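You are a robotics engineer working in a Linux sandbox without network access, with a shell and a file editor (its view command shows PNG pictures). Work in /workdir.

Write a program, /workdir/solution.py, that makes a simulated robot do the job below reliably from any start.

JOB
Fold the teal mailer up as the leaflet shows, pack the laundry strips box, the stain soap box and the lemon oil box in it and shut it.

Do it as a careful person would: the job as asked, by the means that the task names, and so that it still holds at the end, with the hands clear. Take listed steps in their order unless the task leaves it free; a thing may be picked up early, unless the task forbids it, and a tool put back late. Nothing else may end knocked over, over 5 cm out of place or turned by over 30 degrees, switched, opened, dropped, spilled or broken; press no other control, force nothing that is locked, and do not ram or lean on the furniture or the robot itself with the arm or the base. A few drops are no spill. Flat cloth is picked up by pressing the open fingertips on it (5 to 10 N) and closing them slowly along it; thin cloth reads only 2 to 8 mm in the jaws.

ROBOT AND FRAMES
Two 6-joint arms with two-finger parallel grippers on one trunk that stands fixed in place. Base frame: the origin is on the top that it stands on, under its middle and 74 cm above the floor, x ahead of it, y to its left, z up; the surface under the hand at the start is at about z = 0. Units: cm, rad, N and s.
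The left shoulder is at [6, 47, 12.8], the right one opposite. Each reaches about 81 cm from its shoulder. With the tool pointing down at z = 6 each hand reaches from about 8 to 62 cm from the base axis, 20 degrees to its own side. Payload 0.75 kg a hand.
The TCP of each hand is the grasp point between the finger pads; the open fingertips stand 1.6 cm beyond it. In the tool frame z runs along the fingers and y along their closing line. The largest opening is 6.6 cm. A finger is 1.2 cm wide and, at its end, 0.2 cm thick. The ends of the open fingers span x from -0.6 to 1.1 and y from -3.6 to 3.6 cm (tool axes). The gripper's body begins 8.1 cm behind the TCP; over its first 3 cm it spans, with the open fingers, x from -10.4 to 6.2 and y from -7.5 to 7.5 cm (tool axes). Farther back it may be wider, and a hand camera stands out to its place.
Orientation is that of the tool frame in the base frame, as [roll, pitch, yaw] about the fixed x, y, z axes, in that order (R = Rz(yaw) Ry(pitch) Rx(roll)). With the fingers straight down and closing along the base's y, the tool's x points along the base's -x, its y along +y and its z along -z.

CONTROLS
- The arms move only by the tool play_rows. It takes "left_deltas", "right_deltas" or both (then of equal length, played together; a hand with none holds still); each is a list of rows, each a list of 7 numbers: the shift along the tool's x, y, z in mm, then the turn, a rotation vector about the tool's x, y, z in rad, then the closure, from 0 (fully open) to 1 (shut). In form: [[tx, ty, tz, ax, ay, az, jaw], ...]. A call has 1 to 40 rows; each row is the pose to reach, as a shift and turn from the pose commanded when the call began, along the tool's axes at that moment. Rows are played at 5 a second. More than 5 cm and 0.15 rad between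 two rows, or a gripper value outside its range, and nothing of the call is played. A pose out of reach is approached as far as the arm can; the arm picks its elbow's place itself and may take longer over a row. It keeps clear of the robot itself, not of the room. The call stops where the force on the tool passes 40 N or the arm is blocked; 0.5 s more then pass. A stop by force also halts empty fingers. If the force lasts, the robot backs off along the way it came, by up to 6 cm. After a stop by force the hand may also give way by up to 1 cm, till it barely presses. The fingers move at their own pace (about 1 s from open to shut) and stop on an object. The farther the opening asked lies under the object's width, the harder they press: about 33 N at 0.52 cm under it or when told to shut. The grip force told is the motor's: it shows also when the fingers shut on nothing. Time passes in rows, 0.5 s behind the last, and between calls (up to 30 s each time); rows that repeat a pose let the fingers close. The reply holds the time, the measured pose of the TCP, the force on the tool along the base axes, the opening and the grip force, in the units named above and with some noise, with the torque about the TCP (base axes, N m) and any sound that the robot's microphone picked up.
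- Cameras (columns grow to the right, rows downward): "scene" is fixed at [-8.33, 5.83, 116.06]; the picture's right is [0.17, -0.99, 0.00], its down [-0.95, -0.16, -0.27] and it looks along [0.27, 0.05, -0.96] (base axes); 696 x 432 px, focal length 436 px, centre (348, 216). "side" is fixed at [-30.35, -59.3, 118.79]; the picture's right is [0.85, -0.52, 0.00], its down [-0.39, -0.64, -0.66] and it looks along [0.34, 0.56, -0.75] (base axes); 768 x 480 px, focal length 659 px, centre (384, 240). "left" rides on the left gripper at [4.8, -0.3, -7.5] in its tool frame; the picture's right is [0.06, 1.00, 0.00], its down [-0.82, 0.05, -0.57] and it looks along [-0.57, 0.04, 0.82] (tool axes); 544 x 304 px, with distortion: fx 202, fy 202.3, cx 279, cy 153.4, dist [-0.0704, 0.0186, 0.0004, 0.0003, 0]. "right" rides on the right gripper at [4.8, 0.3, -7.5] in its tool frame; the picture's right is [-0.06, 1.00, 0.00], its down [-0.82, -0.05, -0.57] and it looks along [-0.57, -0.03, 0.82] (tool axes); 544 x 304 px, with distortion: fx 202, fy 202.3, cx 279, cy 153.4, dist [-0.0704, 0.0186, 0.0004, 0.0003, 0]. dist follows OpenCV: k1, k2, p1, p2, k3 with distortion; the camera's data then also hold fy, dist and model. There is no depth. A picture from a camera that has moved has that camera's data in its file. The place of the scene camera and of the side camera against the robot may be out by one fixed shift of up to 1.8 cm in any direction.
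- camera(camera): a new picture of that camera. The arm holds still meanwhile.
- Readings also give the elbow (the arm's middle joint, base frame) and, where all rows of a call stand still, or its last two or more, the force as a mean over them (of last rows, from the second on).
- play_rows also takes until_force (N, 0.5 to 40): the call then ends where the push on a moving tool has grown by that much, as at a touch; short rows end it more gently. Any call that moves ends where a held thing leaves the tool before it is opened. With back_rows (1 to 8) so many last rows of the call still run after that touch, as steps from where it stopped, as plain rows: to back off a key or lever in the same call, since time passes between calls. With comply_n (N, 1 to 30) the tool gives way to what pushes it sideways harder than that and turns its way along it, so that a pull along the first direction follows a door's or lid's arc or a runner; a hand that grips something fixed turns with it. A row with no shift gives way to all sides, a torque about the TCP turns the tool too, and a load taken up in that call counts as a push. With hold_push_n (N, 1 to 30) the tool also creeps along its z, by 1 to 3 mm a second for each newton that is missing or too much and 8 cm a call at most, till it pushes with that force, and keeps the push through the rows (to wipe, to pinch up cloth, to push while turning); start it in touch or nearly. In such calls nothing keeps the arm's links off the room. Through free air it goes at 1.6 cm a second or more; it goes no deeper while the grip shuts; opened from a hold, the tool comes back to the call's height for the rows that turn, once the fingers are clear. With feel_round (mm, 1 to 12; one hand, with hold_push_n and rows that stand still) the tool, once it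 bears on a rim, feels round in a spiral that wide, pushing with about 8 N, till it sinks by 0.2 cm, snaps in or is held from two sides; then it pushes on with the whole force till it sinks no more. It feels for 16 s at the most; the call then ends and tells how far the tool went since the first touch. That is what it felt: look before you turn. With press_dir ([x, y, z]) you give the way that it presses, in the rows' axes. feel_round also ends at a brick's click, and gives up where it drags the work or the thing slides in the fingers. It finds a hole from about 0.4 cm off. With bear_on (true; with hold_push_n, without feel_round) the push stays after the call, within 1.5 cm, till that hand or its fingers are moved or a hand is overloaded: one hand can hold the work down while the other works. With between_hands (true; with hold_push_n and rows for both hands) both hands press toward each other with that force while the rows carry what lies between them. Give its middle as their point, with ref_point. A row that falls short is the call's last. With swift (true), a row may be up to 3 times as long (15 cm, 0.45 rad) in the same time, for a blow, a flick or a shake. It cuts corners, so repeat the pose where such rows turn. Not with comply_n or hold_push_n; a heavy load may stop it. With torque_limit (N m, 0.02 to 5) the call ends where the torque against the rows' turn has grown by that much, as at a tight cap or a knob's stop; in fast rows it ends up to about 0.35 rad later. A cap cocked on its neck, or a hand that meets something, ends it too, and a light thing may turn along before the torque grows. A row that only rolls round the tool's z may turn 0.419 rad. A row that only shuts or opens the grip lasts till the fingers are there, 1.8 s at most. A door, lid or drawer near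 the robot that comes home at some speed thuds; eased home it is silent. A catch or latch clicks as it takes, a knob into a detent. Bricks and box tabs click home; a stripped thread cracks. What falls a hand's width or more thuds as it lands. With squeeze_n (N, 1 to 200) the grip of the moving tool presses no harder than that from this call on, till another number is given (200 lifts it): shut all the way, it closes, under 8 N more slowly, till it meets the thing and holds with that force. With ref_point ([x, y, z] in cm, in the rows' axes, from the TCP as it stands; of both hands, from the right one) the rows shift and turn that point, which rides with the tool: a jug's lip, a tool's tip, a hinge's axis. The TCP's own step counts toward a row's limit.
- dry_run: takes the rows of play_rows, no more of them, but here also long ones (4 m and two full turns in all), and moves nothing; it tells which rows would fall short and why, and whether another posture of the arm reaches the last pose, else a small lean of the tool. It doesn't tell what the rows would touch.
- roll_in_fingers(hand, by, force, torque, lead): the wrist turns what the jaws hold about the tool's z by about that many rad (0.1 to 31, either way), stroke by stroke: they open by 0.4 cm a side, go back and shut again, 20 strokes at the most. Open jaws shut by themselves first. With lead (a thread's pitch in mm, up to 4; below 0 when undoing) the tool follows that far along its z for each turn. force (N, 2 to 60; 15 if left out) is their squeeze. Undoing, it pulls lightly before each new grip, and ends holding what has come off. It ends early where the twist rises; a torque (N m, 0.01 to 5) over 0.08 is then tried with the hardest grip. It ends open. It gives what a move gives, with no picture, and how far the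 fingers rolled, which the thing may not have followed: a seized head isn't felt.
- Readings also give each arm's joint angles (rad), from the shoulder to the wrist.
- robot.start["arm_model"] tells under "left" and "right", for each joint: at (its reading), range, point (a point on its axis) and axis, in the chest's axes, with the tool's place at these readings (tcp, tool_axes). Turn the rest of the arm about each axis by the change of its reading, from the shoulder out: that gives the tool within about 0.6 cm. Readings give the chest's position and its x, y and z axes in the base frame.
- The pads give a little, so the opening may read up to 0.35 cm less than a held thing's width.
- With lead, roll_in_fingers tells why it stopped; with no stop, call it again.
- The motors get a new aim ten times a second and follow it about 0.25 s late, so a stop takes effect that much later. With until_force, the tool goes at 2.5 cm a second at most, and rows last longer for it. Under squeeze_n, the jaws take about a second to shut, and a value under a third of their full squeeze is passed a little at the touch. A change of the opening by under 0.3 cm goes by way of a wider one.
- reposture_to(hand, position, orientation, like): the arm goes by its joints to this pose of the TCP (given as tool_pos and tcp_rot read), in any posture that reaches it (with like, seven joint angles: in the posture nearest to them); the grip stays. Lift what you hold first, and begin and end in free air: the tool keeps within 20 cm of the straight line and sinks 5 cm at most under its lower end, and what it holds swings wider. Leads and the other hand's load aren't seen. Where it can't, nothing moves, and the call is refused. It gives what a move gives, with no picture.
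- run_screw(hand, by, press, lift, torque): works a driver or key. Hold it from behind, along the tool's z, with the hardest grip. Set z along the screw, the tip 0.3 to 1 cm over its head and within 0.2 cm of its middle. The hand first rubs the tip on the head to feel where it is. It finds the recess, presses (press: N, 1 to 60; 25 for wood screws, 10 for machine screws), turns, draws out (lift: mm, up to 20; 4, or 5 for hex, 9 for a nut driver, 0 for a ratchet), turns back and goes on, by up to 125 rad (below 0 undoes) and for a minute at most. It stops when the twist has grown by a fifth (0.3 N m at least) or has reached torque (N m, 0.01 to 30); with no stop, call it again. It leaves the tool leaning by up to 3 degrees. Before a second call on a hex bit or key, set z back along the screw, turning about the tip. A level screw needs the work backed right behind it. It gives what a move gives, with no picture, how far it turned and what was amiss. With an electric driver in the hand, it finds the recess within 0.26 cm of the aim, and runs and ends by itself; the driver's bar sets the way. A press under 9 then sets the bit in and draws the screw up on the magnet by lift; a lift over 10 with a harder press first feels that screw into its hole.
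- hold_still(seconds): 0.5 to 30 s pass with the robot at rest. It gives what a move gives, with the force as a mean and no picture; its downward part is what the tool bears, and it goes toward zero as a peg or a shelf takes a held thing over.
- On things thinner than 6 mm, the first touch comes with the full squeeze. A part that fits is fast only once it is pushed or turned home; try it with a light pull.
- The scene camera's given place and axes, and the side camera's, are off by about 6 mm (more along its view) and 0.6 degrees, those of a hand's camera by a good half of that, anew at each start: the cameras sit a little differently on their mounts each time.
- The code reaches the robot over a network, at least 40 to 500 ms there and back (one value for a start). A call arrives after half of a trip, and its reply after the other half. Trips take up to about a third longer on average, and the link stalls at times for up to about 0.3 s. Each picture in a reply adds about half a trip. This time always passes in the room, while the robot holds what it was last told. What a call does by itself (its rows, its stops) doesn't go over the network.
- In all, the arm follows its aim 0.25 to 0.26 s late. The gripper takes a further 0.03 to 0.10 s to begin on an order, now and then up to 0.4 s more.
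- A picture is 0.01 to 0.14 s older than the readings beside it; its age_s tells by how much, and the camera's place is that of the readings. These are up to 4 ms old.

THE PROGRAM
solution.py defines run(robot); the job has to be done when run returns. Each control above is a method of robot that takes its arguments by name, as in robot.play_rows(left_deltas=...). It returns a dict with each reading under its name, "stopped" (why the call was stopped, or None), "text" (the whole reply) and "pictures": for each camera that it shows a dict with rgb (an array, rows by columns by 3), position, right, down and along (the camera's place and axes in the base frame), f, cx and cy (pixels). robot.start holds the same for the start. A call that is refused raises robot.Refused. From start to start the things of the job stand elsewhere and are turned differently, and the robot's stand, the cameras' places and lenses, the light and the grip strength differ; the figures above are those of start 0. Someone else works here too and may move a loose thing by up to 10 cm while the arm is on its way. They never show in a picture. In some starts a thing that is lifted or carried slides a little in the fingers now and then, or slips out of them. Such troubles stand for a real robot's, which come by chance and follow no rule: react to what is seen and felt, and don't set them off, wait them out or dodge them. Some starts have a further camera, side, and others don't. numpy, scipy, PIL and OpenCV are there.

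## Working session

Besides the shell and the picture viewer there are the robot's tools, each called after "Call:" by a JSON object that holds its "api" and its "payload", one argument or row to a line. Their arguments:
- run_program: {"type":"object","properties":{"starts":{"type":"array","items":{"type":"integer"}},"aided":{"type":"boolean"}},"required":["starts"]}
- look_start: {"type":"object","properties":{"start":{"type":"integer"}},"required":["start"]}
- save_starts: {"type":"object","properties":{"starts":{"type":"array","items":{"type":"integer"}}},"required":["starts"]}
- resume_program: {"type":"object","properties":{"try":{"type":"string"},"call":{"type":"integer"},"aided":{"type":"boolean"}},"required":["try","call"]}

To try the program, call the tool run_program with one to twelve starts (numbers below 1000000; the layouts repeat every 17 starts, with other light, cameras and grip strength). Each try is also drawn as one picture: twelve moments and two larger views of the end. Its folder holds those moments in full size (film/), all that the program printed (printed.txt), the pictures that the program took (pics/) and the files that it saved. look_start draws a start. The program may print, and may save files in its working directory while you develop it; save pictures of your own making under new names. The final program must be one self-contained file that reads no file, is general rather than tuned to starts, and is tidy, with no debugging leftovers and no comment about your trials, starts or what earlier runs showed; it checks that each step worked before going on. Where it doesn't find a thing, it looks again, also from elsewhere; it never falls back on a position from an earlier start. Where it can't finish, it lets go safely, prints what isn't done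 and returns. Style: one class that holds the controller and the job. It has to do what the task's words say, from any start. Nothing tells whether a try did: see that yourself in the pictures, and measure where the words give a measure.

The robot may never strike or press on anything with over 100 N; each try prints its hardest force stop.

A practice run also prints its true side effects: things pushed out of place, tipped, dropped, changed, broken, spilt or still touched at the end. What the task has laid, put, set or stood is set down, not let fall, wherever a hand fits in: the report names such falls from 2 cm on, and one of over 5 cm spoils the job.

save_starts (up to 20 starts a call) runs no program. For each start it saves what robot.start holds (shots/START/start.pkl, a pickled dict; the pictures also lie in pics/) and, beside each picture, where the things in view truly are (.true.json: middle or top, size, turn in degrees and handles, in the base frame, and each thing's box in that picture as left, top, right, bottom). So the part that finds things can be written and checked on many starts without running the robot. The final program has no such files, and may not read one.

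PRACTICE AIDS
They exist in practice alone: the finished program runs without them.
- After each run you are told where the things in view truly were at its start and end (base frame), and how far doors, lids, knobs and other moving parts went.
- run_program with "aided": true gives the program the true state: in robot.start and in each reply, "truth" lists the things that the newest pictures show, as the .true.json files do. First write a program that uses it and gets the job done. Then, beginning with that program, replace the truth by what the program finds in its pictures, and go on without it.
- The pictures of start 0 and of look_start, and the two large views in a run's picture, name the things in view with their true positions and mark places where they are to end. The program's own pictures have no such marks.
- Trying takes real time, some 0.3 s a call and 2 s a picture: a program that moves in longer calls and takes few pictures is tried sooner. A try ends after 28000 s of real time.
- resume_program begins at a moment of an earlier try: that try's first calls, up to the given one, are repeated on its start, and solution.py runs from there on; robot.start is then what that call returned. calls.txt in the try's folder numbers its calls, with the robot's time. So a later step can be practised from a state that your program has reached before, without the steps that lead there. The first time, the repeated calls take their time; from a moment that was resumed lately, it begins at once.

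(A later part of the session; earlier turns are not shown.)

View /workdir/runs/089_start57/film.png

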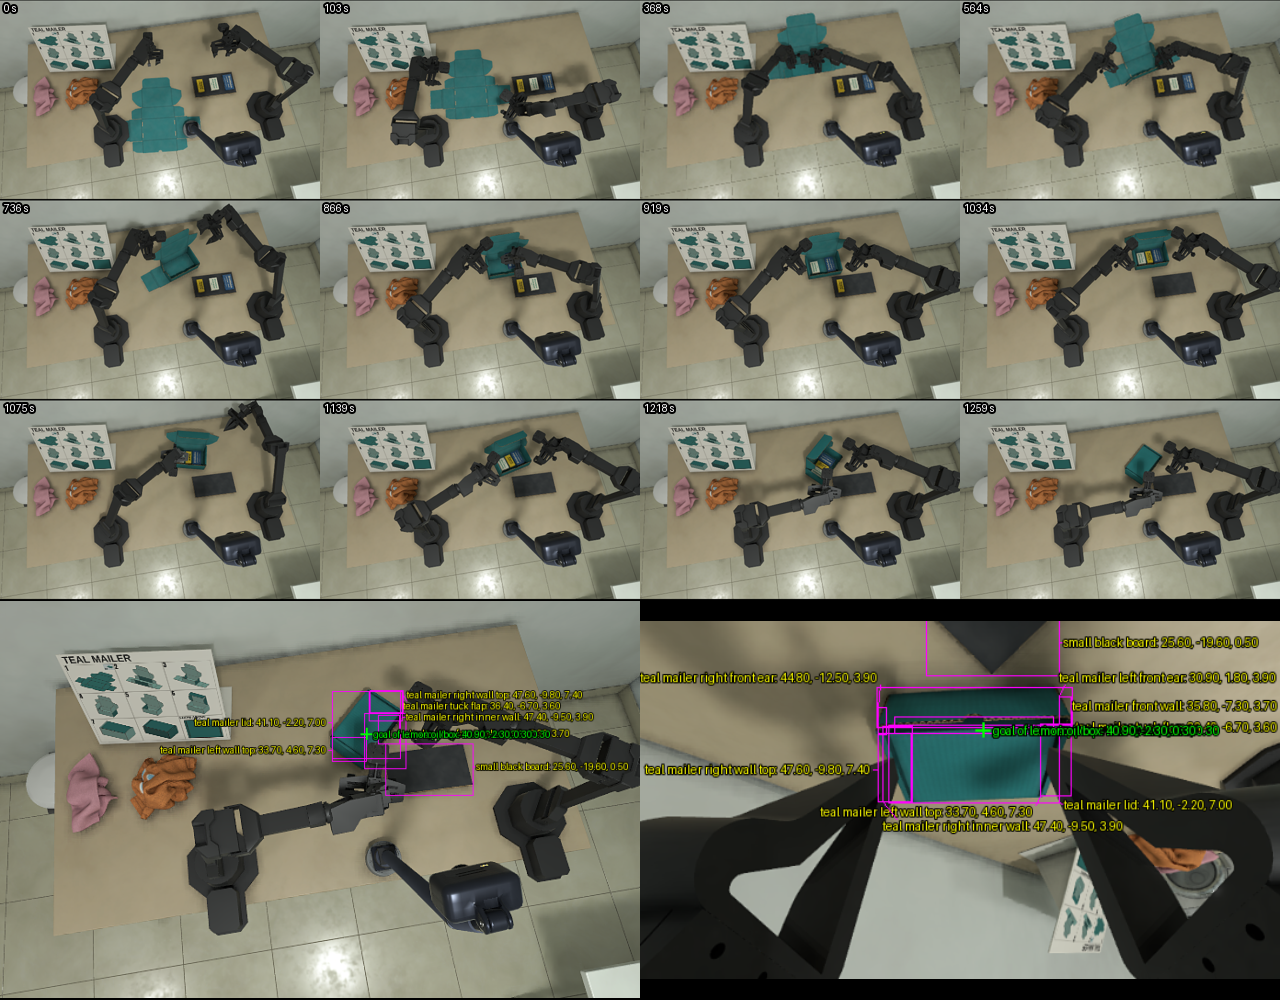

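```bash
cd /workdir && sed -n 1,480p dev/job.py
```

```text
"""Folds the teal mailer as its leaflet shows, packs the three boxes in it and shuts it.

Lengths are in cm and angles in degrees. The mailer's own frame starts at the middle of its base,
with u to its right, v toward the lid and z up; its place on the table is (x, y, yaw). A pose is
(point between the fingertips, tool rotation, jaw opening), and a path is a list of poses.
"""
import re
from collections import namedtuple
from functools import cache, partial
from itertools import pairwise, product, starmap

import cv2
import numpy as np
from scipy import ndimage
from scipy.spatial import cKDTree
from scipy.spatial.distance import cdist
from scipy.spatial.transform import Rotation

U, V, UP = np.eye(3)


# ---------------------------------------------------------------------------------------- geometry

def vec(*values):
    return np.array(values, float)


def sin(angle):
    return np.sin(np.radians(angle))


def cos(angle):
    return np.cos(np.radians(angle))


def atan2(y, x):
    return np.degrees(np.arctan2(y, x))


def wrap(angle):
    return (angle + 180) % 360 - 180


def length(vectors):
    return np.linalg.norm(vectors, axis=-1)


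def unit(vectors):
    return vectors / (length(vectors)[..., None] + 1e-12)


def dot(first, second):
    return (first * second).sum(-1)


def apply(rotation, vectors):
    return (rotation @ vectors[..., None])[..., 0]


def turn(axis, angle):
    """Rotation matrices about a unit axis, for one angle or an array of them."""
    skew, angle = np.cross(np.eye(3), axis), np.asarray(angle, float)[..., None, None]
    return np.eye(3) + sin(angle) * skew + (1 - cos(angle)) * (skew @ skew)


def slope(azimuth, elevation):
    """Unit vector toward the given azimuth and elevation."""
    return vec(cos(azimuth) * cos(elevation), sin(azimuth) * cos(elevation), sin(elevation))


def tool(fingers, x):
    """Tool rotation with z along `fingers` and the camera's side as near to `x` as can be."""
    z = unit(fingers)
    x = unit(x - z * (x @ z))
    return np.column_stack([x, np.cross(z, x), z])


def moved(pose, by=(0, 0, 0), back=0, opening=None):
    """The pose shifted, drawn back along the fingers, or with another opening."""
    return pose[0] + by - pose[1][:, 2] * back, pose[1], pose[2] if opening is None else opening


def swung(pose, pivot, axis, angle):
    rotation = turn(axis, angle)
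    return pivot + rotation @ (pose[0] - pivot), rotation @ pose[1], pose[2]


def dense(path, step=2.0, step_turn=5.0):
    """Points, rotations and openings along a path, at most the given steps apart."""
    rows = [path[0]]
    for (p0, r0, w0), (p1, r1, w1) in zip(path, path[1:]):
        change = Rotation.from_matrix(r0.T @ r1).as_rotvec(degrees=True)
        count = max(1, int(np.ceil(max(length(p1 - p0) / step, length(change) / step_turn) - 1e-6)))
        rows += [(p0 + (p1 - p0) * t, r0 @ turn(unit(change), length(change) * t), w0 + (w1 - w0) * t)
                 for t in np.arange(1, count + 1) / count]
    return tuple(np.array(column, float) for column in zip(*rows))


def placed(points, place):
    """Points (n, 3) of the mailer's frame in the base frame, for one place or an array of them."""
    return points @ np.swapaxes(turn(UP, place[..., 2]), -1, -2) + (place * (1, 1, 0))[..., None, :]


# ---------------------------------------------------------------------------------------- the arms

HANDS = ('left', 'right')
OTHER = {'left': 'right', 'right': 'left'}
SHOULDER = {'left': vec(6, 47, 12.8), 'right': vec(6, -47, 12.8)}
JOINT_SIGN = {'left': vec(-1, 1, 1, -1, 1, -1), 'right': np.ones(6)}
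UPPER_ARM, FOREARM, WRIST_TO_TIP, TCP_TO_TIP, ELBOW_OFFSET = 30.585, 30.0, 21.6, 1.6, 11.23
JOINT_LOW = vec(-172, -100, 30, -171, -102, -171)
JOINT_HIGH = vec(172, 67, 158, 171, 123, 171)
WIDE = 6.6
CAMERA_AT = vec(4.8, 0, -9.1)
SIGHT = vec(-sin(20), 0, cos(20))

# How far a joint stays behind its command, in degrees: by friction, and per N m of weight or push.
FRICTION = vec(.14, .11, .13, .2, .29, .17)
FRICTION_PER_WEIGHT = vec(0, .10, .11, .2, 0, .3)
SAG_PER_WEIGHT = vec(0, .15, .14, .57, .48, .72)
GIVE_PER_PUSH = vec(.19, .19, .19, .57, .57, .72)

# Spheres (x, y, z from the fingertips, radius) round one finger and round the rest of the hand.
FINGER = vec((0, .1, -.4, .5), (0, .5, -1.8, .8), (0, .7, -3.3, 1.1), (0, 1, -5, 1.4), (0, 1.2, -7, 1.7))
BODY = vec((-9, 0, -13.4, 3), (-5, 0, -14.1, 1.8), (5.4, 0, -9.8, 1.2), (-1, 0, -13.1, 3.3),
           (-1, 0, -17.6, 3.3), (0, 0, -21.6, 3.6),
           *((x, y, -10.2, 1.4) for x in (-.8, 1.8) for y in (-6.6, -4.6, -2.6, 2.6, 4.6, 6.6)))
HAND_RADII = np.r_[np.repeat(FINGER[:, 3], 2), BODY[:, 3]]
ARM_RADII = np.r_[HAND_RADII, np.full(5, 3.8)]

# Spread of the errors that are measured anew at each start: for each arm its joint offsets and its
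# camera's shift and turn, then the shift and turn of the scene camera.
ERROR_SPREAD = np.r_[np.tile((1.5, 1, 1, 2, 2.5, 2, .3, .3, .6, .4, .4, .4), 2), 1.2, 1.2, 1.5, .7, .7, .7]
ERRORS_OF = {'left': slice(0, 12), 'right': slice(12, 24), 'scene': slice(24, 30)}


def forward(hand, joints):
    """Fingertip point, tool rotation, and a point on and the direction of each joint's axis."""
    q = np.moveaxis(joints, -1, 0)
    plane = turn(UP, q[0])
    fore = plane @ turn(V, q[1] + q[2])
    roll = fore @ turn(UP, q[3])
    rotation = roll @ turn(V, q[4]) @ turn(UP, q[5])
    elbow = SHOULDER[hand] + UPPER_ARM * (plane @ turn(V, q[1] + ELBOW_OFFSET))[..., 2]
    wrist = elbow + FOREARM * fore[..., 2]
    shoulder = np.broadcast_to(SHOULDER[hand], elbow.shape)
    pivots = np.stack([shoulder, shoulder, elbow, wrist, wrist, wrist], -2)
    axes = np.stack([plane[..., 2], plane[..., 1], plane[..., 1], fore[..., 2], roll[..., 1],
                     rotation[..., 2]], -2)
    return wrist + WRIST_TO_TIP * rotation[..., 2], rotation, pivots, axes


def inverse(hand, points, rotations):
    """Joint angles (2, ..., n, 6) along paths of n poses for both wrist postures, and their slack.

    The slack is the distance in degrees from the nearest joint limit or awkward posture.
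    """
    wrist = points - WRIST_TO_TIP * rotations[..., 2] - SHOULDER[hand]
    radius = length(wrist[..., :2])
    stretch = (dot(wrist, wrist) - UPPER_ARM ** 2 - FOREARM ** 2) / (2 * UPPER_ARM * FOREARM)
    bend = np.degrees(np.arccos(np.clip(stretch, -1, 1)))
    lean = atan2(radius, wrist[..., 2]) - atan2(FOREARM * sin(bend), UPPER_ARM + FOREARM * cos(bend))
    heading = atan2(wrist[..., 1], wrist[..., 0])
    rest = turn(V, -lean - bend) @ turn(UP, -heading) @ rotations
    pitch = np.degrees(np.arccos(np.clip(rest[..., 2, 2], -1, 1)))
    joints = np.stack([heading, lean - ELBOW_OFFSET, bend + ELBOW_OFFSET,
                       atan2(rest[..., 1, 2], rest[..., 0, 2]), pitch,
                       atan2(rest[..., 2, 1], -rest[..., 2, 0])], -1)
    flipped = wrap(joints * (1, 1, 1, 1, -1, 1) + (0, 0, 0, 180, 0, 180))
    joints = np.unwrap(np.stack([joints, flipped]), period=360, axis=-2)
    slack = np.minimum(joints - JOINT_LOW, JOINT_HIGH - joints).min(-1)
    awkward = np.minimum(np.minimum(pitch - 14, 2 * (radius - 17)), 200 * (1 - stretch))
    return joints, np.minimum(slack, awkward)


def hand_spheres(points, rotations, openings):
    """Centres of the spheres of HAND_RADII, from the fingertips back."""
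    mirror = np.tile(vec((1, 1, 1), (1, -1, 1)), (len(FINGER), 1))
    half = np.asarray(openings, float)[..., None, None] / 2
    fingers = (np.repeat(FINGER[:, :3], 2, axis=0) + half * V) * mirror
    back = np.swapaxes(rotations, -1, -2)
    return points[..., None, :] + np.concatenate([fingers @ back, BODY[:, :3] @ back], -2)


def arm_spheres(hand, joints, opening):
    """Centres of the spheres of ARM_RADII: the hand's, then the forearm's."""
    tip, rotation, pivots, _ = forward(hand, joints)
    elbow, wrist = pivots[..., 2:3, :], pivots[..., 3:4, :]
    forearm = wrist + (elbow - wrist) * np.linspace(.2, 1, 5)[:, None]
    return np.concatenate([hand_spheres(tip, rotation, opening), forearm], -2)


def gap_between(first, second, radii):
    """Least gap between two stacks of sphere centres that have the same radii."""
    gaps = cdist(first.reshape(-1, 3), second.reshape(-1, 3)).reshape(-1, len(radii), second.size // 3)
    return (gaps - radii[:, None] - np.resize(radii, second.size // 3)).min()


# -------------------------------------------------------------------------------------- the mailer

MID = 0.15                       # half the card's thickness
HALF_U, HALF_V = 10.33, 6.4      # half the base
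WALL, WALL_TOP, INNER_WALL, FRONT_WALL = 7.09, 0.67, 6.7, 6.9
LID_HINGE, TUCK_HINGE, WING_HINGE, EAR_HINGE = 13.5, 25.97, 9.2, 10.0
SIDES = (1, -1)                  # right, left
FINISHED = {'outer': 90., 'top': 82.5, 'inner': 97., 'front ear': 90., 'back ear': 90.}    # a latched side


def blank_panels():
    """Each panel of the flat blank: its parent, a point on its hinge, the hinge's axis, its outline."""
    def both(half):
        return half + [(-u, v) for u, v in half[::-1]]

    def mirrored(outline, across, along=1):
        return [(across * u, along * v) for u, v in outline][::across * along]

    ear = [(10, 6.75), (15.4, 6.75), (15.75, 7.1), (15.75, 11.7), (13.45, 12.95), (10, 13.2)]
    wing = [(9.2, 13.9), (10.6, 14.35), (11.45, 14.8), (12.7, 15.8), (13.8, 17.1), (14.7, 18.4),
            (15.2, 19.2), (15.2, 23.2), (9.2, 25.3)]
    panels = {
        'base': (None, (0, 0), U, both([(10.33, -6.4), (10.33, 6.4)])),
        'front': ('base', (0, -HALF_V), -U,
                  both([(.01, -12.3), (.7, -12.6), (1, -13.3), (10, -13.3), (10, -6.4)])),
        'back': ('base', (0, HALF_V), U, both([(10, 6.4), (10, 13.5)])),
        'lid': ('back', (0, LID_HINGE), U, both([(9.2, 13.5), (9.2, 25.97)])),
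        'tuck': ('lid', (0, TUCK_HINGE), U,
                 both([(8.65, 25.97), (8.65, 30.4), (8.4, 31.4), (7.7, 32.1), (6.65, 32.4)])),
    }
    for side in SIDES:
        for name, parent, hinge, outline in (
                ('outer', 'base', 10.33, [(10.33, -6.45), (17.42, -6.45), (17.42, 6.45), (10.33, 6.45)]),
                ('top', ('outer', side), 17.42, [(17.42, -6.1), (18.09, -6.1), (18.09, 6.1), (17.42, 6.1)]),
                ('inner', ('top', side), 18.09, [(18.09, -6.05), (24.8, -5.75), (24.8, 5.75), (18.09, 6.05)]),
                ('front ear', 'front', EAR_HINGE, mirrored(ear, 1, -1)),
                ('back ear', 'back', EAR_HINGE, ear),
                ('wing', 'lid', WING_HINGE, wing)):
            panels[name, side] = (parent, (side * hinge, 0), -side * V, mirrored(outline, side))
    return {name: (parent, vec(*pivot, MID), axis, np.c_[outline, np.full(len(outline), MID)])
            for name, (parent, pivot, axis, outline) in panels.items()}


PANELS = blank_panels()
NAMES = list(PANELS)
HINGES = NAMES[1:]
PANEL_MAP = np.full((700, 700), -1, np.int32)
for _number, _panel in enumerate(PANELS.values()):
    cv2.fillPoly(PANEL_MAP, [np.int32((_panel[3][:, :2] + 35) * 160 - 8)], _number, shift=4)


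def panel_at(points):
    """Number of the panel that covers each point of the flat blank, or -1."""
    cells = np.clip((points[..., :2] + 35) * 10, 0, 699).astype(int)
    return PANEL_MAP[cells[..., 1], cells[..., 0]]


def blank_samples():
    """Points along all edges with their outward normals and panels, and points all over the faces."""
    edges = []
    for number, (_, _, _, outline) in enumerate(PANELS.values()):
        for start, end in zip(outline, np.roll(outline, -1, axis=0)):
            count = max(1, int(length(end - start) / .8))
            normal = np.cross(unit(end - start), UP)
            edges += [(start + (end - start) * (k + .5) / count, normal, number) for k in range(count)]
    faces = vec(*product(np.arange(-24.5, 25, 1.4), np.arange(-12.7, 33, 1.4), [MID]))
    return *(np.array(column) for column in zip(*edges)), faces[panel_at(faces) >= 0]


EDGE, EDGE_NORMAL, EDGE_PANEL, FACE = blank_samples()
EDGE_IS_CUT = panel_at(EDGE + .17 * EDGE_NORMAL) < 0
FACE_PANEL = panel_at(FACE)
CARD, CARD_PANEL = np.r_[EDGE, FACE], np.r_[EDGE_PANEL, FACE_PANEL]


def panel_frames(angles):
    """Rotation and shift of each panel from the flat blank to the mailer with these hinge angles."""
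    frames = {'base': (np.eye(3), np.zeros(3))}
    for name in HINGES:
        parent, pivot, axis, _ = PANELS[name]
        (rotation, shift), fold = frames[parent], turn(axis, angles[name])
        frames[name] = rotation @ fold, shift + rotation @ (pivot - fold @ pivot)
    return tuple(np.array(column) for column in zip(*frames.values()))


def folded(frames, points, panels):
    return apply(frames[0][panels], points) + frames[1][panels]


def card_distance(frames, eye, points):
    """How far from the eye the ray to each point first meets the card; infinite where it doesn't."""
    rotations, shifts = frames
    eyes = apply(np.swapaxes(rotations, 1, 2), eye - shifts)[:, None]
    rays = unit(points - eye) @ rotations
    distance = (MID - eyes[..., 2]) / (rays[..., 2] + 1e-9)
    met = panel_at(eyes + rays * distance[..., None]) == np.arange(len(NAMES))[:, None]
    return np.where(met & (distance > 0), distance, np.inf).min(0)


# A wall is worked in the upright plane across its hinge, in (inward, up) coordinates.

def along(angle):
    """Direction of a wall that is raised by this angle."""
    return vec(-cos(angle), sin(angle))


def outside(angle):
    """Normal of the outer face of a wall that is raised by this angle."""
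    return vec(-sin(angle), -cos(angle))


def on_wall(angle, radius, offset=0.):
    return vec(0, MID) + radius * along(angle) + offset * outside(angle)


def on_inner_wall(outer, top, rolled, radius):
    """Point on the inner side wall, which is `rolled` against the outer one by way of the wall top."""
    return on_wall(outer, WALL) + WALL_TOP * along(outer + top) + radius * along(outer + rolled)


def section(origin, inward, flip):
    """Maker of poses in the plane across a hinge; `flip` tells which way the camera faces."""
    axis = np.cross(UP, inward)

    def pose(point, elevation, opening=0., finger=0, slant=0):
        """`point` lies between the fingers, or at the tip of the outer (1) or inner (-1) one."""
        point = point - finger * outside(elevation) * opening / 2
        rotation = turn(axis, elevation - 90) @ tool(axis * sin(slant) - UP * cos(slant), flip * axis)
        return origin + inward * point[0] + UP * point[1], rotation, opening
    return pose


# ------------------------------------------------------------------------ the boxes and the room

# A box's size, how high it is gripped, where it goes across the mailer and how it leans as it is set down.
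Box = namedtuple('Box', 'size grip u lean')
BOXES = {'laundry strips': Box(vec(10, 5.4, 1.6), .5, 4.95, 14),
         'stain soap': Box(vec(7.8, 4.8, 1.7), .5, -5.3, -14),
         'lemon oil': Box(vec(8.2, 3.6, 1.7), 1., 0, 0)}
BOX_V = 0.5
BOARD_TOP = 0.9
TABLE_HUE = vec(.045, -.195)     # logarithms of red and of blue over green
TABLE_POINTS = vec(*product(np.arange(0, 45, 1.5), np.arange(-40, 40, 1.5), [0]))

CELL, ROOM_CORNER, ROOM_CELLS = 1.25, vec(-65, -80, 0), (116, 129, 44)
ROOM_POINTS = ROOM_CORNER + CELL * np.stack(np.indices(ROOM_CELLS), -1)
MAST_LEAN = vec(.36, 0)                                 # the robot's mast slants backward
HEAD_AT, HEAD_RADIUS = vec(-13, 0, 68), 11              # and carries a head
FEET = vec((0, 0, 5.5), (6, 47, 10), (6, -47, 10))      # x, y and radius of what the robot stands on

# One way for a hand to do its part of a step, in the mailer's frame.
Way = namedtuple('Way', 'hand stages poses spheres margin dislike')


class MailerJob:
    """Controller and job.

    A step that is interrupted or doesn't take is let go of, looked at and tried again
    (InterruptedError); one that can't be done ends the job (RuntimeError).
    """

    def __init__(self, robot):
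        self.robot, self.reading = robot, robot.start
        self.snags = InterruptedError, robot.Refused
        self.random = np.random.default_rng(0)
        self.errors = np.zeros(len(ERROR_SPREAD))
        self.certainty = np.diag(ERROR_SPREAD ** -2.)
        self.aim = {hand: self.joints(hand) for hand in HANDS}
        self.opening = {hand: self.width(hand) for hand in HANDS}
        self.last_way = {hand: np.zeros(6) for hand in HANDS}
        self.sent = {}               # TCP pose last commanded
        self.watching = {}           # place of the mailer that a parked hand looks at
        self.engaged = []            # hands that are at or in the work
        self.clicked = False
        self.place = np.zeros(3)
        self.angle = dict.fromkeys(HINGES, 0.)
        self.known = {'lid': 0.}     # hinge angles that need no measuring
        self.latched = []            # sides whose wall is finished
        self.failed_at = []          # places of the mailer at which the present step did not take
        self.boxes = {}              # name: x, y, yaw, height of the top
        self.packed = {}             # name: u, v, yaw in the mailer
        self.casts = {camera: [] for camera in ('scene', *HANDS)}
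        self.survey_views = []
        self.scene_eye = None
        self.room = None             # distance from everything else on the table
        self.ahead = 1               # whether the table lies ahead of the robot or behind it
        self.hand_at = None          # the hand on each side of the mailer

    # ------------------------------------------------------------------------------- moving an arm

    def call(self, control, **arguments):
        self.reading = getattr(self.robot, control)(**arguments)
        self.clicked |= 'click' in str(self.reading.get('heard'))
        short = any('out of reach' in key for key in self.reading)
        return self.reading.get('stopped') or ('a pose was out of reach' if short else None)

    def width(self, hand):
        return self.reading[hand + '_grip_width']

    def offsets(self, hand):
        return self.errors[ERRORS_OF[hand]][:6]

    def joints(self, hand):
        """The arm's true joint angles."""
        read = np.degrees(np.delete(self.reading[hand + '_joint angles'], 2))
        return read * JOINT_SIGN[hand] + self.offsets(hand)

    def pose(self, hand):
        """The pose that the hand was last sent to."""
        return *forward(hand, self.aim[hand])[:2], self.opening[hand]

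    def command(self, hand, joints, forces=0 * UP):
        """TCP poses to send so that the soft arm truly passes these joint angles, exerting these forces."""
        tip, rotation, pivots, axes = forward(hand, joints)

        def torque(point, force):
            return dot(axes, np.cross(point[:, None] - pivots, force[..., None, :])) / 100

        weight = (torque(pivots[:, 1:3].mean(1), -7.8 * UP) * (1, 1, 0, 0, 0, 0)
                  + torque(pivots[:, 2:4].mean(1), -6.9 * UP) * (1, 1, 1, 0, 0, 0)
                  + torque(tip + rotation @ vec(-.8, 0, -13.6), -8.8 * UP))
        ways = []
        for row in joints:
            self.last_way[hand] = np.clip(self.last_way[hand] + (row - self.aim[hand]) / .17, -1, 1)
            self.aim[hand] = row
            ways.append(self.last_way[hand])
        tip, rotation, _, _ = forward(hand, (
            joints - self.offsets(hand) - SAG_PER_WEIGHT * weight + GIVE_PER_PUSH * torque(tip, forces)
            + ways * (FRICTION + FRICTION_PER_WEIGHT * abs(weight))))
        return tip - TCP_TO_TIP * rotation[..., 2], rotation

    def reposture(self, hand, joints, splits=2):
        """Moves straight in joint space, in halves where the robot won't do it at once."""
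        start = self.aim[hand]
        (point,), (rotation,) = self.command(hand, joints[None])
        try:
            stopped = self.call('reposture_to', hand=hand, position=point.tolist(),
                                orientation=Rotation.from_matrix(rotation).as_euler('xyz').tolist(),
                                like=np.insert(np.radians(joints * JOINT_SIGN[hand]), 2, 0).tolist())
        except self.robot.Refused:
            self.aim[hand] = start
            if not splits:
                raise
            half = (start + joints) / 2
            half[4] = np.copysign(max(abs(half[4]), 18), half[4])
            self.reposture(hand, half, splits - 1)
            self.reposture(hand, joints, splits - 1)
            return
        self.sent[hand] = point, rotation
        if stopped:
            self.aim[hand] = self.joints(hand)
            raise InterruptedError(stopped)

    def follow(self, hand, path, push=0, step=1.5, fragile=False, thrust=0 * UP):
        """Runs a path of the base frame, pressing down with `push` newtons where it touches.

        `thrust` is a further force for each pose. Card that slips from the fingers is no reason to
        stop, unless the load is `fragile`.
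        """
        self.watching.pop(hand, None)
        efforts = np.c_[[pose[2] for pose in path], np.broadcast_to(thrust - push * UP, (len(path), 3))]
        poses = [(*self.pose(hand)[:2], np.r_[self.opening[hand], efforts[0, 1:]]),
                 *((*pose[:2], effort) for pose, effort in zip(path, efforts))]
        points, rotations, efforts = (part[1:] for part in dense(poses, step, 4.5))
        openings, forces = efforts[:, 0], efforts[:, 1:]
        joints = min(inverse(hand, points, rotations)[0], key=lambda way: length(way[0] - self.aim[hand]))
        commands = zip(*self.command(hand, joints, forces), np.c_[openings, np.arange(len(joints))])
        commands = dense([(*self.sent[hand], vec(self.opening[hand], 0)), *commands], 4.5, 8)
        for first in range(1, len(commands[0]), 40):
            (origin, axes), (shifts, turns, jaws) = self.sent[hand], (part[first:first + 40] for part in commands)
            deltas = np.c_[(shifts - origin) @ axes * 10, Rotation.from_matrix(axes.T @ turns).as_rotvec(),
                           np.clip(1 - jaws[:, 0] / WIDE, 0, 1)]
            stopped = self.call('play_rows', **{hand + '_deltas': deltas.tolist()})
            self.sent[hand], self.opening[hand] = (shifts[-1], turns[-1]), jaws[-1, 0]
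            if stopped:
                row = re.search(r'row (\d+)', stopped)
                self.opening[hand], reached = jaws[min(int(row.group(1)), len(jaws)) - 1 if row else -1]
                if fragile or 'left the tool' not in stopped or OTHER[hand] + ' hand' in stopped:
                    raise InterruptedError(stopped)
                self.reposture(hand, self.joints(hand))
                rest = slice(int(reached), None)
                self.follow(hand, list(zip(points, rotations, openings))[rest], 0, step, thrust=forces[rest])
```

```bash
cd /workdir && sed -n 481,940p dev/job.py
```

```text
                return

    def work(self, hand, path, thrust=0 * UP, **manner):
        """Runs a path of the mailer's frame."""
        self.follow(hand, self.on_table(path), thrust=thrust @ turn(UP, -self.place[2]), **manner)

    def on_table(self, path, place=None):
        place = self.place if place is None else place
        return [(placed(point[None], place)[0], turn(UP, place[2]) @ rotation, opening)
                for point, rotation, opening in path]

    def unplaced(self, points):
        """Points of the base frame in the mailer's frame."""
        return (points - self.place * (1, 1, 0)) @ turn(UP, self.place[2])

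    def jaws(self, hand, opening, squeeze=200):
        row = [0.] * 6 + [float(np.clip(1 - opening / WIDE, 0, 1))]
        stopped = self.call('play_rows', **{hand + '_deltas': [row, row]}, squeeze_n=squeeze)
        self.opening[hand] = min(opening, WIDE)
        if stopped and 'left the tool' not in stopped:
            raise InterruptedError(stopped)
        if stopped:
            self.reposture(hand, self.aim[hand])

    def withdraw(self, hand, distance=8):
        """Stops pressing, lets go of whatever is in the jaws and draws the fingers out."""
        if self.width(hand) > self.opening[hand] + .1:
            self.follow(hand, [self.pose(hand)])
            self.jaws(hand, self.width(hand) + 3)
        pose = moved(self.pose(hand), .5 * UP)
        self.follow(hand, [pose, moved(pose, back=distance)], step=2.5)
        self.engaged.remove(hand)

    def let_go(self):
        """After a mishap: takes the hands out from wherever they have got to."""
        for hand in self.engaged[::-1]:
            for _ in range(3):
                try:
                    self.reposture(hand, self.joints(hand))
                    self.withdraw(hand)
                    break
                except self.snags as snag:
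                    print(f'The {hand} hand met something on its way out: {snag}')
        self.engaged = []
        self.watching = {}

    # ------------------------------------------------------------------------- keeping out of harm

    def card(self, angles=None, without=()):
        """Points all over the mailer in its own frame, optionally with other hinge angles."""
        points = folded(panel_frames({**self.angle, **(angles or {})}), CARD, CARD_PANEL)
        return points[~np.isin(CARD_PANEL, [NAMES.index(name) for name in without])]

    def room_at(self, points):
        cells = np.clip(np.rint((points - ROOM_CORNER) / CELL).astype(int), 0, np.subtract(ROOM_CELLS, 1))
        return self.room[cells[..., 0], cells[..., 1], cells[..., 2]]

    def least_room(self, points, places, radii=0):
        """For each place, the least gap between spheres of the mailer's frame and the rest of the room."""
        parts = np.array_split(places, len(places) * len(points) // 100000 + 1)
        return np.concatenate([(self.room_at(placed(points, part)) - radii).min(-1) for part in parts])

    def clearance(self, hand, opening, coming=()):
        """Function that tells how far the arm at given joint angles stays from all it could hit.

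        `coming` holds the other arm's spheres at poses that it is about to take.
        """
        card = cKDTree(placed(self.card(), self.place))
        other = np.concatenate([arm_spheres(OTHER[hand], self.aim[OTHER[hand]], self.opening[OTHER[hand]]),
                                *coming[::len(coming) // 14 + 1]])

        def gap(joints):
            centres = arm_spheres(hand, joints, opening)
            apart = (cdist(centres.reshape(-1, 3), other) - np.resize(ARM_RADII, len(other))).min(-1)
            apart = apart.reshape(centres.shape[:-1]) - 1
            room = np.minimum(self.room_at(centres), length(centres - HEAD_AT) - HEAD_RADIUS)
            room[..., -3:] = np.inf                      # the elbow is always over the arm's own foot
            nearest = np.minimum.reduce([card.query(centres)[0] - .3, apart, room, centres[..., 2] - 1])
            return (nearest - ARM_RADII).min(-1)
        return gap

    def free_way(self, hand, goal, opening, margin, straight):
        """Postures by which the arm gets to the goal through free air, and by how much it lacks the margin."""
        start, gap = self.aim[hand], self.clearance(hand, opening)

        def safety(way):
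            joints = np.concatenate([np.linspace(a, b, int(abs(b - a).max() / 5) + 8)
                                     for a, b in zip(way, way[1:])])
            gaps, travel = gap(joints), np.r_[0, np.cumsum(length(np.diff(forward(hand, joints)[0], axis=0)))]
            from_ends = np.minimum(gaps[0] + .25 * travel, gaps[-1] + .25 * (travel[-1] - travel)) - .4
            return (gaps - np.minimum(from_ends, margin)).min()

        def detour(point, spread):
            via = point + spread * (self.random.normal(0, (12, 10, 12, 12, 12, 20)) - (0, 14, 0, 0, 0, 0))
            via[4] = np.copysign(max(abs(via[4]), 18), via[4])
            return np.clip(via, JOINT_LOW + 5, JOINT_HIGH - 5)

        best = safety([start, goal]) if straight else -np.inf, [start, goal]
        for spread in np.linspace(.4, 2, 150):
            if best[0] >= 0:
                break
            shares = ([.5], [.15], [.85], [0, 1], [.1, .5, .9])[self.random.integers(5)]
            way = [start, *(detour(start + (goal - start) * share, spread) for share in shares), goal]
            if inverse(hand, *forward(hand, np.array(way[1:-1]))[:2])[1].max(0).min() > -5:
                best = max(best, (safety(way), way), key=lambda option: option[0])
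        return best[1][1:], -best[0]

    def transit(self, hand, goal, opening=None, margin=2.5):
        """Takes the arm to the given joint angles, by another way if the robot refuses one."""
        opening = self.opening[hand] if opening is None else opening
        self.watching.pop(hand, None)
        for refusals in range(4):
            widest = max(opening, self.opening[hand], self.width(hand))
            try:
                for joints in self.free_way(hand, goal, widest, margin, not refusals)[0]:
                    self.reposture(hand, joints)
                break
            except self.robot.Refused:
                if refusals == 3:
                    raise
        if abs(opening - self.opening[hand]) > .05:
            self.jaws(hand, opening)

    def posture(self, hand, path):
        """Joint angles along a path of the base frame, in the better wrist posture, and their slack."""
        joints, slack = inverse(hand, *dense(path)[:2])
        slack = slack.min(-1)
        better = np.argmax(np.minimum(slack, 15) - .005 * length(joints[:, 0] - self.aim[hand]))
        return joints[better], slack[better]

    def approach(self, hand, path):
        """Brings the hand to the first pose of a path, in a posture from which it can run it all."""
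        self.transit(hand, self.posture(hand, path)[0][0], path[0][2])

    # ------------------------------------------------------------------------------------ pictures

    def balanced(self, view):
        """The view's red, green and blue, freed of its camera's colour cast, as the table has shown it so far."""
        rgb = cv2.GaussianBlur(view['picture']['rgb'].astype(np.float32), (0, 0), .6)
        casts = self.casts[view['camera']]
        if self.scene_eye is not None:
            pixels = self.pixels(view, TABLE_POINTS * (self.ahead, 1, 1) + 6 * U)
            red, green, blue = (self.sample(layer, pixels, 0) + 4 for layer in cv2.split(rgb))
            shifts = np.log(np.c_[red, blue] / green[:, None]) - TABLE_HUE
            shifts = shifts[(abs(shifts).max(-1) < .24) & (green > 60)]
            if len(shifts) > 60:
                casts.append(np.median(shifts, axis=0))
        return cv2.split(rgb * np.float32(np.exp(-np.insert(np.median(casts or [(0, 0)], axis=0), 1, 0))))

    def shoot(self, camera):
        """A new picture, with the layers that the searches read."""
        view = {'camera': camera, 'picture': self.robot.camera(camera=camera)['pictures'][camera],
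                'read': self.joints(camera) - self.offsets(camera) if camera in HANDS else None}
        view['stand'] = self.camera_stand(view, self.errors)
        red, green, blue = self.balanced(view)
        cyan = (green + blue) / 2 - red
        teal = (cyan - 1.5 * np.maximum(blue - green - 6, 0)) / (green + 12)
        hue = np.log(np.dstack([red + 4, blue + 4]) / (green[..., None] + 4)) - np.float32(TABLE_HUE)
        warm = (abs(hue).max(-1) < .13) & (green > 50)
        light = np.median(green[warm]) if warm.any() else 140
        not_robot = (green > .6 * light) | ((teal < -.08) & (green > 35))
        return {**view, 'teal': teal, 'cyan': cyan, 'hue': hue, 'warm': warm, 'light': green / light,
                'open': not_robot, 'evidence': np.float32(np.where(teal > .22, .6, -1. * not_robot))}

    @staticmethod
    def camera_stand(view, errors):
        """True position and axes of a view's camera, given the robot's errors."""
        picture, camera = view['picture'], view['camera']
        eye, axes = vec(*picture['position']), np.column_stack([picture[k] for k in ('right', 'down', 'along')])
        error = errors[ERRORS_OF[camera]]
        twist = turn(unit(error[-3:]), length(error[-3:]))
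        if camera == 'scene':
            return eye + error[:3], twist @ axes
        (read_tip, tip), (read, rotation), _, _ = forward(camera, view['read'] + np.outer((0, 1), error[:6]))
        return tip + rotation @ ((eye - read_tip) @ read + error[6:9]), rotation @ twist @ read.T @ axes

    @staticmethod
    def pixels(view, points, stand=None):
        """Column and row at which points of the base frame show; far off the picture if they don't."""
        picture, (eye, axes) = view['picture'], stand or view['stand']
        x, y, depth = np.moveaxis((points - eye) @ axes, -1, 0)
        x, y = x / np.maximum(depth, .1), y / np.maximum(depth, .1)
        k1, k2, p1, p2, _ = picture.get('dist', np.zeros(5))
        square = np.minimum(x * x + y * y, 4)
        scale = 1 + k1 * square + k2 * square ** 2
        column = picture['f'] * (x * scale + 2 * p1 * x * y + p2 * (square + 2 * x * x))
        row = picture.get('fy', picture['f']) * (y * scale + 2 * p2 * x * y + p1 * (square + 2 * y * y))
        pixels = np.stack([column + picture['cx'] - .5, row + picture['cy'] - .5], -1)
        return np.where(((depth > 1) & (square < 4))[..., None], pixels, -999.)

    @staticmethod
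    def sample(layer, pixels, order=1):
        """Values of a picture's layer; 0 off the picture."""
        return ndimage.map_coordinates(layer, [pixels[..., 1], pixels[..., 0]], order=order, output=float)

    # ------------------------------------------------------------------ finding the mailer in them

    def locate(self, views, span, span_yaw, unsure=()):
        """Coarse search round the present place; tells which share of the model then lies on teal."""
        loose = []
        for name in HINGES:
            if name in unsure or PANELS[name][0] in loose:
                loose.append(name)
        points = self.random.permutation(self.card(without=loose))

        def evidence(places, count):
            return np.concatenate([self.sample(view['evidence'], self.pixels(view, placed(points[:count], places)), 0)
                                   for view in views], -1)

        shifts = np.arange(-span, span + 1, 2)
        places = self.place + vec(*product(shifts, shifts, np.arange(-span_yaw, span_yaw + 1, 6)))
        for count, keep, step in ((80, 150, 1), (200, 12, .5), (400, 3, .25), (400, 1, 0)):
            scores = np.concatenate([evidence(part, count).mean(-1)
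                                     for part in np.array_split(places, len(places) // 4000 + 1)])
            scores -= .02 * np.tanh(length((places - self.place) * (1, 1, .3)) / 3)
            best = places[np.argsort(-scores)[:keep]]
            places = (best[:, None] + step * vec(*product((-1, 0, 1), (-1, 0, 1), (-3, 0, 3)))).reshape(-1, 3)
        self.place = best[0]
        seen = evidence(self.place, 400)
        return (seen > 0).sum() / max((seen != 0).sum(), 120)

    def expected_edges(self, view, frames):
        """Edges of the model that this view should show.

        They are steps from teal to the background, or lines: brown cut edges with teal behind them.
        Gives their points on the flat blank, panels, which are lines, pixels and outward directions.
        """
        eye = self.unplaced(view['stand'][0])
        points, rotations = folded(frames, EDGE, EDGE_PANEL), frames[0][EDGE_PANEL]
        outward, sight = apply(rotations, EDGE_NORMAL), unit(points - eye)
        facing, tangent = dot(sight, rotations[..., 2]), np.cross(outward, rotations[..., 2])
        across = unit(np.cross(tangent, sight))
        across *= np.where(dot(across, outward) < 0, -1, 1)[:, None]
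        probes = np.r_[points - .5 * outward, points + .55 * across, points + across]
        inner, *beyond = card_distance(frames, eye, probes).reshape(3, -1)
        visible = inner > length(points - .5 * outward - eye) - .2
        step = visible & np.isinf(beyond).all(0) & (abs(facing) > .2)
        line = (visible & EDGE_IS_CUT & (dot(sight, outward) < -.4) & np.isfinite(beyond).all(0)
                & (np.min(beyond, 0) > length(points - eye) + 1))
        chosen = step | line
        flat = (EDGE - np.outer(step * np.sign(facing) * MID, UP))[chosen]
        points = folded(frames, flat, EDGE_PANEL[chosen])
        pixel, onward, aside = self.pixels(view, placed(
            points + .05 * np.stack([0 * points, tangent[chosen], across[chosen]]), self.place))
        normal = unit((onward - pixel)[:, ::-1] * (1, -1))
        normal *= np.sign(dot(normal, aside - pixel))[:, None]
        return flat, EDGE_PANEL[chosen], line[chosen], pixel, normal

    def support(self, views, probes, angles):
        """How well the views bear out a mailer with these hinge angles: its edges, and teal behind the probes."""
        frames, total = panel_frames({**self.angle, **angles}), 0
        for view in views:
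            covered = np.isfinite(card_distance(frames, self.unplaced(view['stand'][0]), self.unplaced(probes)))
            total += .15 * self.sample(view['evidence'], self.pixels(view, probes[covered]), 0).sum()
            _, _, line, pixel, normal = self.expected_edges(view, frames)
            profile = pixel + vec(-2.5, -1, 0, 1, 2.5)[:, None, None] * normal
            teal, clear = self.sample(view['teal'], profile), self.sample(view['open'], profile)
            dip = 2 * (np.minimum(teal[0], teal[4]) - teal[1:4].min(0))
            drop = (teal[0] - teal[4]) * clear[4]
            on_card = teal[0] > .22
            hidden = np.where(on_card, (teal[4] < .22) & (clear[4] < .5), clear[0] < .5)
            total += np.where(on_card, np.clip(np.where(line, dip, drop), 0, .35) - .08, -.3)[~hidden].sum()
        return total

    def match_edges(self, view, frames, reach):
        """The expected edges that are found within `reach` cm, with where they truly are."""
        flat, panels, line, pixel, normal = self.expected_edges(view, frames)
        scale = view['picture']['f'] / length(placed(folded(frames, flat, panels), self.place) - view['stand'][0])
        limit = np.clip(reach * scale, 2, 30)[:, None]
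        offsets = np.arange(-3, 2 * limit.max(initial=2) + 3.6, .5) - np.ceil(limit.max(initial=2))
        profile = pixel[:, None] + offsets[:, None] * normal[:, None]
        teal, cyan, clear = (np.lib.stride_tricks.sliding_window_view(self.sample(view[layer], profile), 13, 1)
                             for layer in ('teal', 'cyan', 'open'))
        middle = offsets[6:-6]
        drop = (teal[..., 5] - teal[..., 7]) * (teal[..., 12] < .12) * (clear[..., 12] > .9)
        dip = (np.minimum(teal[..., 0], teal[..., 12]) - teal[..., 6]) * (teal[..., 12] > .28)
        strength = np.where(line[:, None], dip - .03, drop) * (teal[..., 0] > .28) * (abs(middle) <= limit)
        rows, best = np.arange(len(flat)), np.argmax(strength * (1 - .4 * abs(middle) / limit), 1)
        teal, cyan = teal[rows, best], cyan[rows, best]
        share = np.clip((cyan - cyan[:, 12:]) / np.maximum(cyan[:, :1] - cyan[:, 12:], 1), 0, 1)
        depth = np.maximum(np.minimum(teal[:, :1], teal[:, 12:]) - teal, 1e-6)
        fine = np.where(line, depth @ np.linspace(-3, 3, 13) / depth.sum(1), .5 * share[:, 1:12].sum(1) - 2.75)
        found = strength[rows, best] > .04
        matches = (flat, panels, pixel + (middle[best] + fine)[:, None] * normal,
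                   normal / np.hypot(.6, .1 * scale)[:, None])
        return [part[found] for part in matches]

    def fit(self, views, reaches=(1.2, .7, .5), learn=False, loose=True):
        """Fits the model's edges to the views: its place and hinges, or its place and the robot's errors."""
        self.angle.update(self.known)
        state = prior = np.r_[self.place, self.errors if learn else list(self.angle.values())]
        firmness = np.diag(np.r_[.05, .05, .005, np.full(len(state) - 3, 5. ** -2 if loose else 1e4)])
        if learn:
            firmness[3:, 3:] = self.certainty
        for hinge in () if learn else self.known:
            firmness[(3 + HINGES.index(hinge),) * 2] = 1e4

        def misfit(values):
            frames = panel_frames(self.angle if learn else dict(zip(HINGES, values[3:])))
            return np.concatenate([
                dot(self.pixels(view, placed(folded(frames, flat, panels), values[:3]),
                                self.camera_stand(view, values[3:]) if learn else None) - pixel, normal)
                for view, (flat, panels, pixel, normal) in zip(views, matches)])

        for reach in reaches:
            matches = [self.match_edges(view, panel_frames(self.angle), reach) for view in views]
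            start, base = state, misfit(state)
            slopes = np.column_stack([(misfit(state + nudge) - base) / .01 for nudge in .01 * np.eye(len(state))])
            slopes[abs(slopes).max(1) > 500] = 0
            for _ in range(8):
                residual = base + slopes @ (state - start)
                weighted = slopes.T / 6 / (1 + (residual / max(1, 1.5 * reach)) ** 2)
                information = weighted @ slopes + firmness
                state = state - np.linalg.solve(information, weighted @ residual + firmness @ (state - prior))
            self.place = state[:3]
            if learn:
                self.errors = state[3:]
                for view in views:
                    view['stand'] = self.camera_stand(view, self.errors)
            else:
                self.angle = dict(zip(HINGES, state[3:]))
        if learn:
            self.certainty = np.linalg.inv(np.linalg.inv(information)[3:, 3:])
        return len(residual), np.median(abs(residual)) if len(residual) else np.inf

    def track(self, views, unsure=()):
        """Updates the model. `unsure` holds lists of options for the hinges that may have moved."""
        names, place, angle = {name for options in unsure for name in options[0]}, self.place, self.angle
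        starts = []
        for span, span_yaw in ((4, 12), (16, 66)):
            self.place = place
            if (self.locate(views, span, span_yaw, names) > .6
                    and all(length((self.place - start) * (1, 1, .25)) > 2.5 for start in starts)):
                starts.append(self.place)
        if not starts:
            self.place = place
            raise InterruptedError('the mailer is not to be seen')
        cards = [self.card()] + [self.card(angles) for options in unsure for angles in options[::5]]
        probes = self.random.choice(np.concatenate(placed(np.concatenate(cards), np.array(starts))), 1000)
        probes += self.random.normal(0, 2.5, probes.shape)
        results = []
        for self.place in starts:
            self.angle = dict(angle)
            for _ in range(2 if unsure else 0):
                for options in unsure:
                    self.angle.update(max(options, key=partial(self.support, views, probes)))
                self.fit(views, (1.2, .7))
            self.fit(views)
            results.append((self.support(views, probes, {}), self.place, self.angle))
        _, self.place, self.angle = max(results, key=lambda result: result[0])

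    @staticmethod
    def between(hinge, low, high):
        """Options for one hinge, in steps that move its far edge by a few pixels."""
        return [{hinge: angle} for angle in np.arange(low, high, 1.5 if hinge in ('back', 'lid') else 3.5)]

    def viewpoints(self, hand, target, distances=(34, 41), elevations=(40, 50, 62), rolls=(0, -45, 45), coming=()):
        """Reachable, safe postures from which the hand's camera sees the target, and their settings."""
        settings = vec(*product(range(0, 360, 15), elevations, distances, rolls))
        toward = np.array([slope(azimuth, elevation) for azimuth, elevation, _, _ in settings])
        rotations = np.array([tool(-out, -UP) @ turn(UP, roll) @ tool(SIGHT, U).T
                              for out, roll in zip(toward, settings[:, 3])])
        tips = target + toward * settings[:, 2:3] - rotations @ CAMERA_AT
        joints, slack = inverse(hand, tips[:, None], rotations[:, None])
        joints, slack = joints[0, :, 0], slack[0, :, 0]
        gaps = self.clearance(hand, WIDE, coming)(joints)
        worth = np.minimum(slack / 10, gaps / 4)
        good = worth >= min(1, worth.max() - .2)
        return joints[good], settings[good]

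    def park(self, hand, coming=()):
        """Puts the hand where it hides little of the mailer and sees the inside of the wall that matters."""
        if (hand in self.watching and length((self.watching[hand] - self.place) * (1, 1, .2)) < 5
                and self.clearance(hand, WIDE, coming)(self.aim[hand]) > 2):
            return
        card = placed(self.card(), self.place)
        target = (card.mean(0) + self.place * (1, 1, 0)) / 2
        joints, settings = self.viewpoints(hand, target, coming=coming)
        azimuth, elevation, distance, roll = settings.T
        wall = 'back' if self.latched else 'front'
        eyes = self.unplaced(target + slope(azimuth, elevation).T * distance[:, None])
        facing = unit(eyes - PANELS[wall][1]) @ panel_frames(self.angle)[0][NAMES.index(wall), :, 2]
        rays = arm_spheres(hand, joints, WIDE) - self.scene_eye
        shadows = self.scene_eye - rays * self.scene_eye[2] / rays[..., 2:]
        hiding = (cKDTree(card[:, :2]).query(shadows[..., :2])[0] < ARM_RADII).mean(-1)
        cost = ((wrap(azimuth - atan2(*(SHOULDER[hand] - target)[1::-1])) / 50) ** 2 + 2 * hiding
                + 10 * np.maximum(.42 - facing, 0) + abs(elevation - 50) / 20 + distance / 20 + abs(roll) / 60)
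        self.transit(hand, joints[np.argmin(cost)], WIDE)
        self.watching[hand] = self.place

    def look(self, *unsure):
        """Parks the free hands and measures the mailer."""
        for hand in HANDS:
            if hand not in self.engaged:
                self.park(hand)
        self.track([self.shoot(camera) for camera in ('scene', *HANDS)], unsure)

    def look_again(self, *unsure):
        """Looks after a mishap, from other places too if the mailer doesn't show."""
        for attempt in range(4):
            try:
                if attempt:
                    hand = HANDS[attempt % 2]
                    self.transit(hand, self.random.choice(self.viewpoints(hand, self.place * (1, 1, 0), (45,))[0]))
                    self.track([self.shoot(camera) for camera in ('scene', *HANDS)], unsure)
                return self.look(*unsure)
            except self.snags as snag:
                print(f'Looking again: {snag}')
        raise RuntimeError('the mailer is lost from sight')

    def glance(self):
        """Measures the mailer from where the hands are; it must still be about where it was."""
        before = self.place
        self.track([self.shoot(camera) for camera in ('scene', *HANDS)])
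        if length((self.place - before) * (1, 1, .25)) > 2.5:
            raise InterruptedError('the mailer has moved')

    # ---------------------------------------------------------------- taking stock at the beginning

    def find_blank(self):
        """Finds the flat blank, from other postures of the arms too if they hide it."""
        for swing in (0, 25, -25):
            for hand in HANDS if swing else ():
                self.reposture(hand, self.aim[hand] + vec(swing * np.sign(SHOULDER[hand][1]), -8, 0, 0, 0, 0))
            view, guesses = self.shoot('scene'), []
            for yaw in range(-180, 180, 60):
                self.place = vec(10, 0, yaw)
                self.locate([view], 44, 30)
                guesses.append((self.fit([view], (1.5, .8), loose=False)[0], tuple(self.place)))
            matches, self.place = max(guesses)[0], vec(*max(guesses)[1])
            if matches > 80:
                return view
        raise RuntimeError('the mailer was not found')

    def tour(self, hand, count):
        """Views of the blank from this hand, in postures as unlike as can be, and one with the hand parked."""
        target, views = placed(vec(0, 4, 0)[None], self.place)[0], []
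        joints, _ = self.viewpoints(hand, target, (30, 38), (45, 60, 78), range(-180, 180, 45))
        chosen = [joints[np.argmin(length(joints - self.aim[hand]))]]
        while len(chosen) < count:
            chosen.append(joints[np.argmax(cdist(joints, chosen, w=(4, 2, 2, 1, 2, .3)).min(1))])
        for move in [*(partial(self.transit, hand, posture, WIDE, 4) for posture in sorted(chosen, key=lambda row: row[5])),
                     partial(self.park, hand)]:
            try:
                move()
                views.append(self.shoot(hand))
            except self.snags as snag:
                print(f'Leaving out a view: {snag}')
                self.reposture(hand, self.joints(hand))
        return views + [self.shoot('scene')]

    def calibrate(self, count, reaches):
        """Measures the errors of the arms and cameras on the flat blank, seen from many postures."""
        for _ in range(3):
            views, before = [self.shoot('scene')], (self.errors, self.certainty)
            self.locate(views, 12, 30)
            place = self.place
            for hand in HANDS:
                views += self.tour(hand, count)
            self.locate(views[-1:], 12, 30)
```

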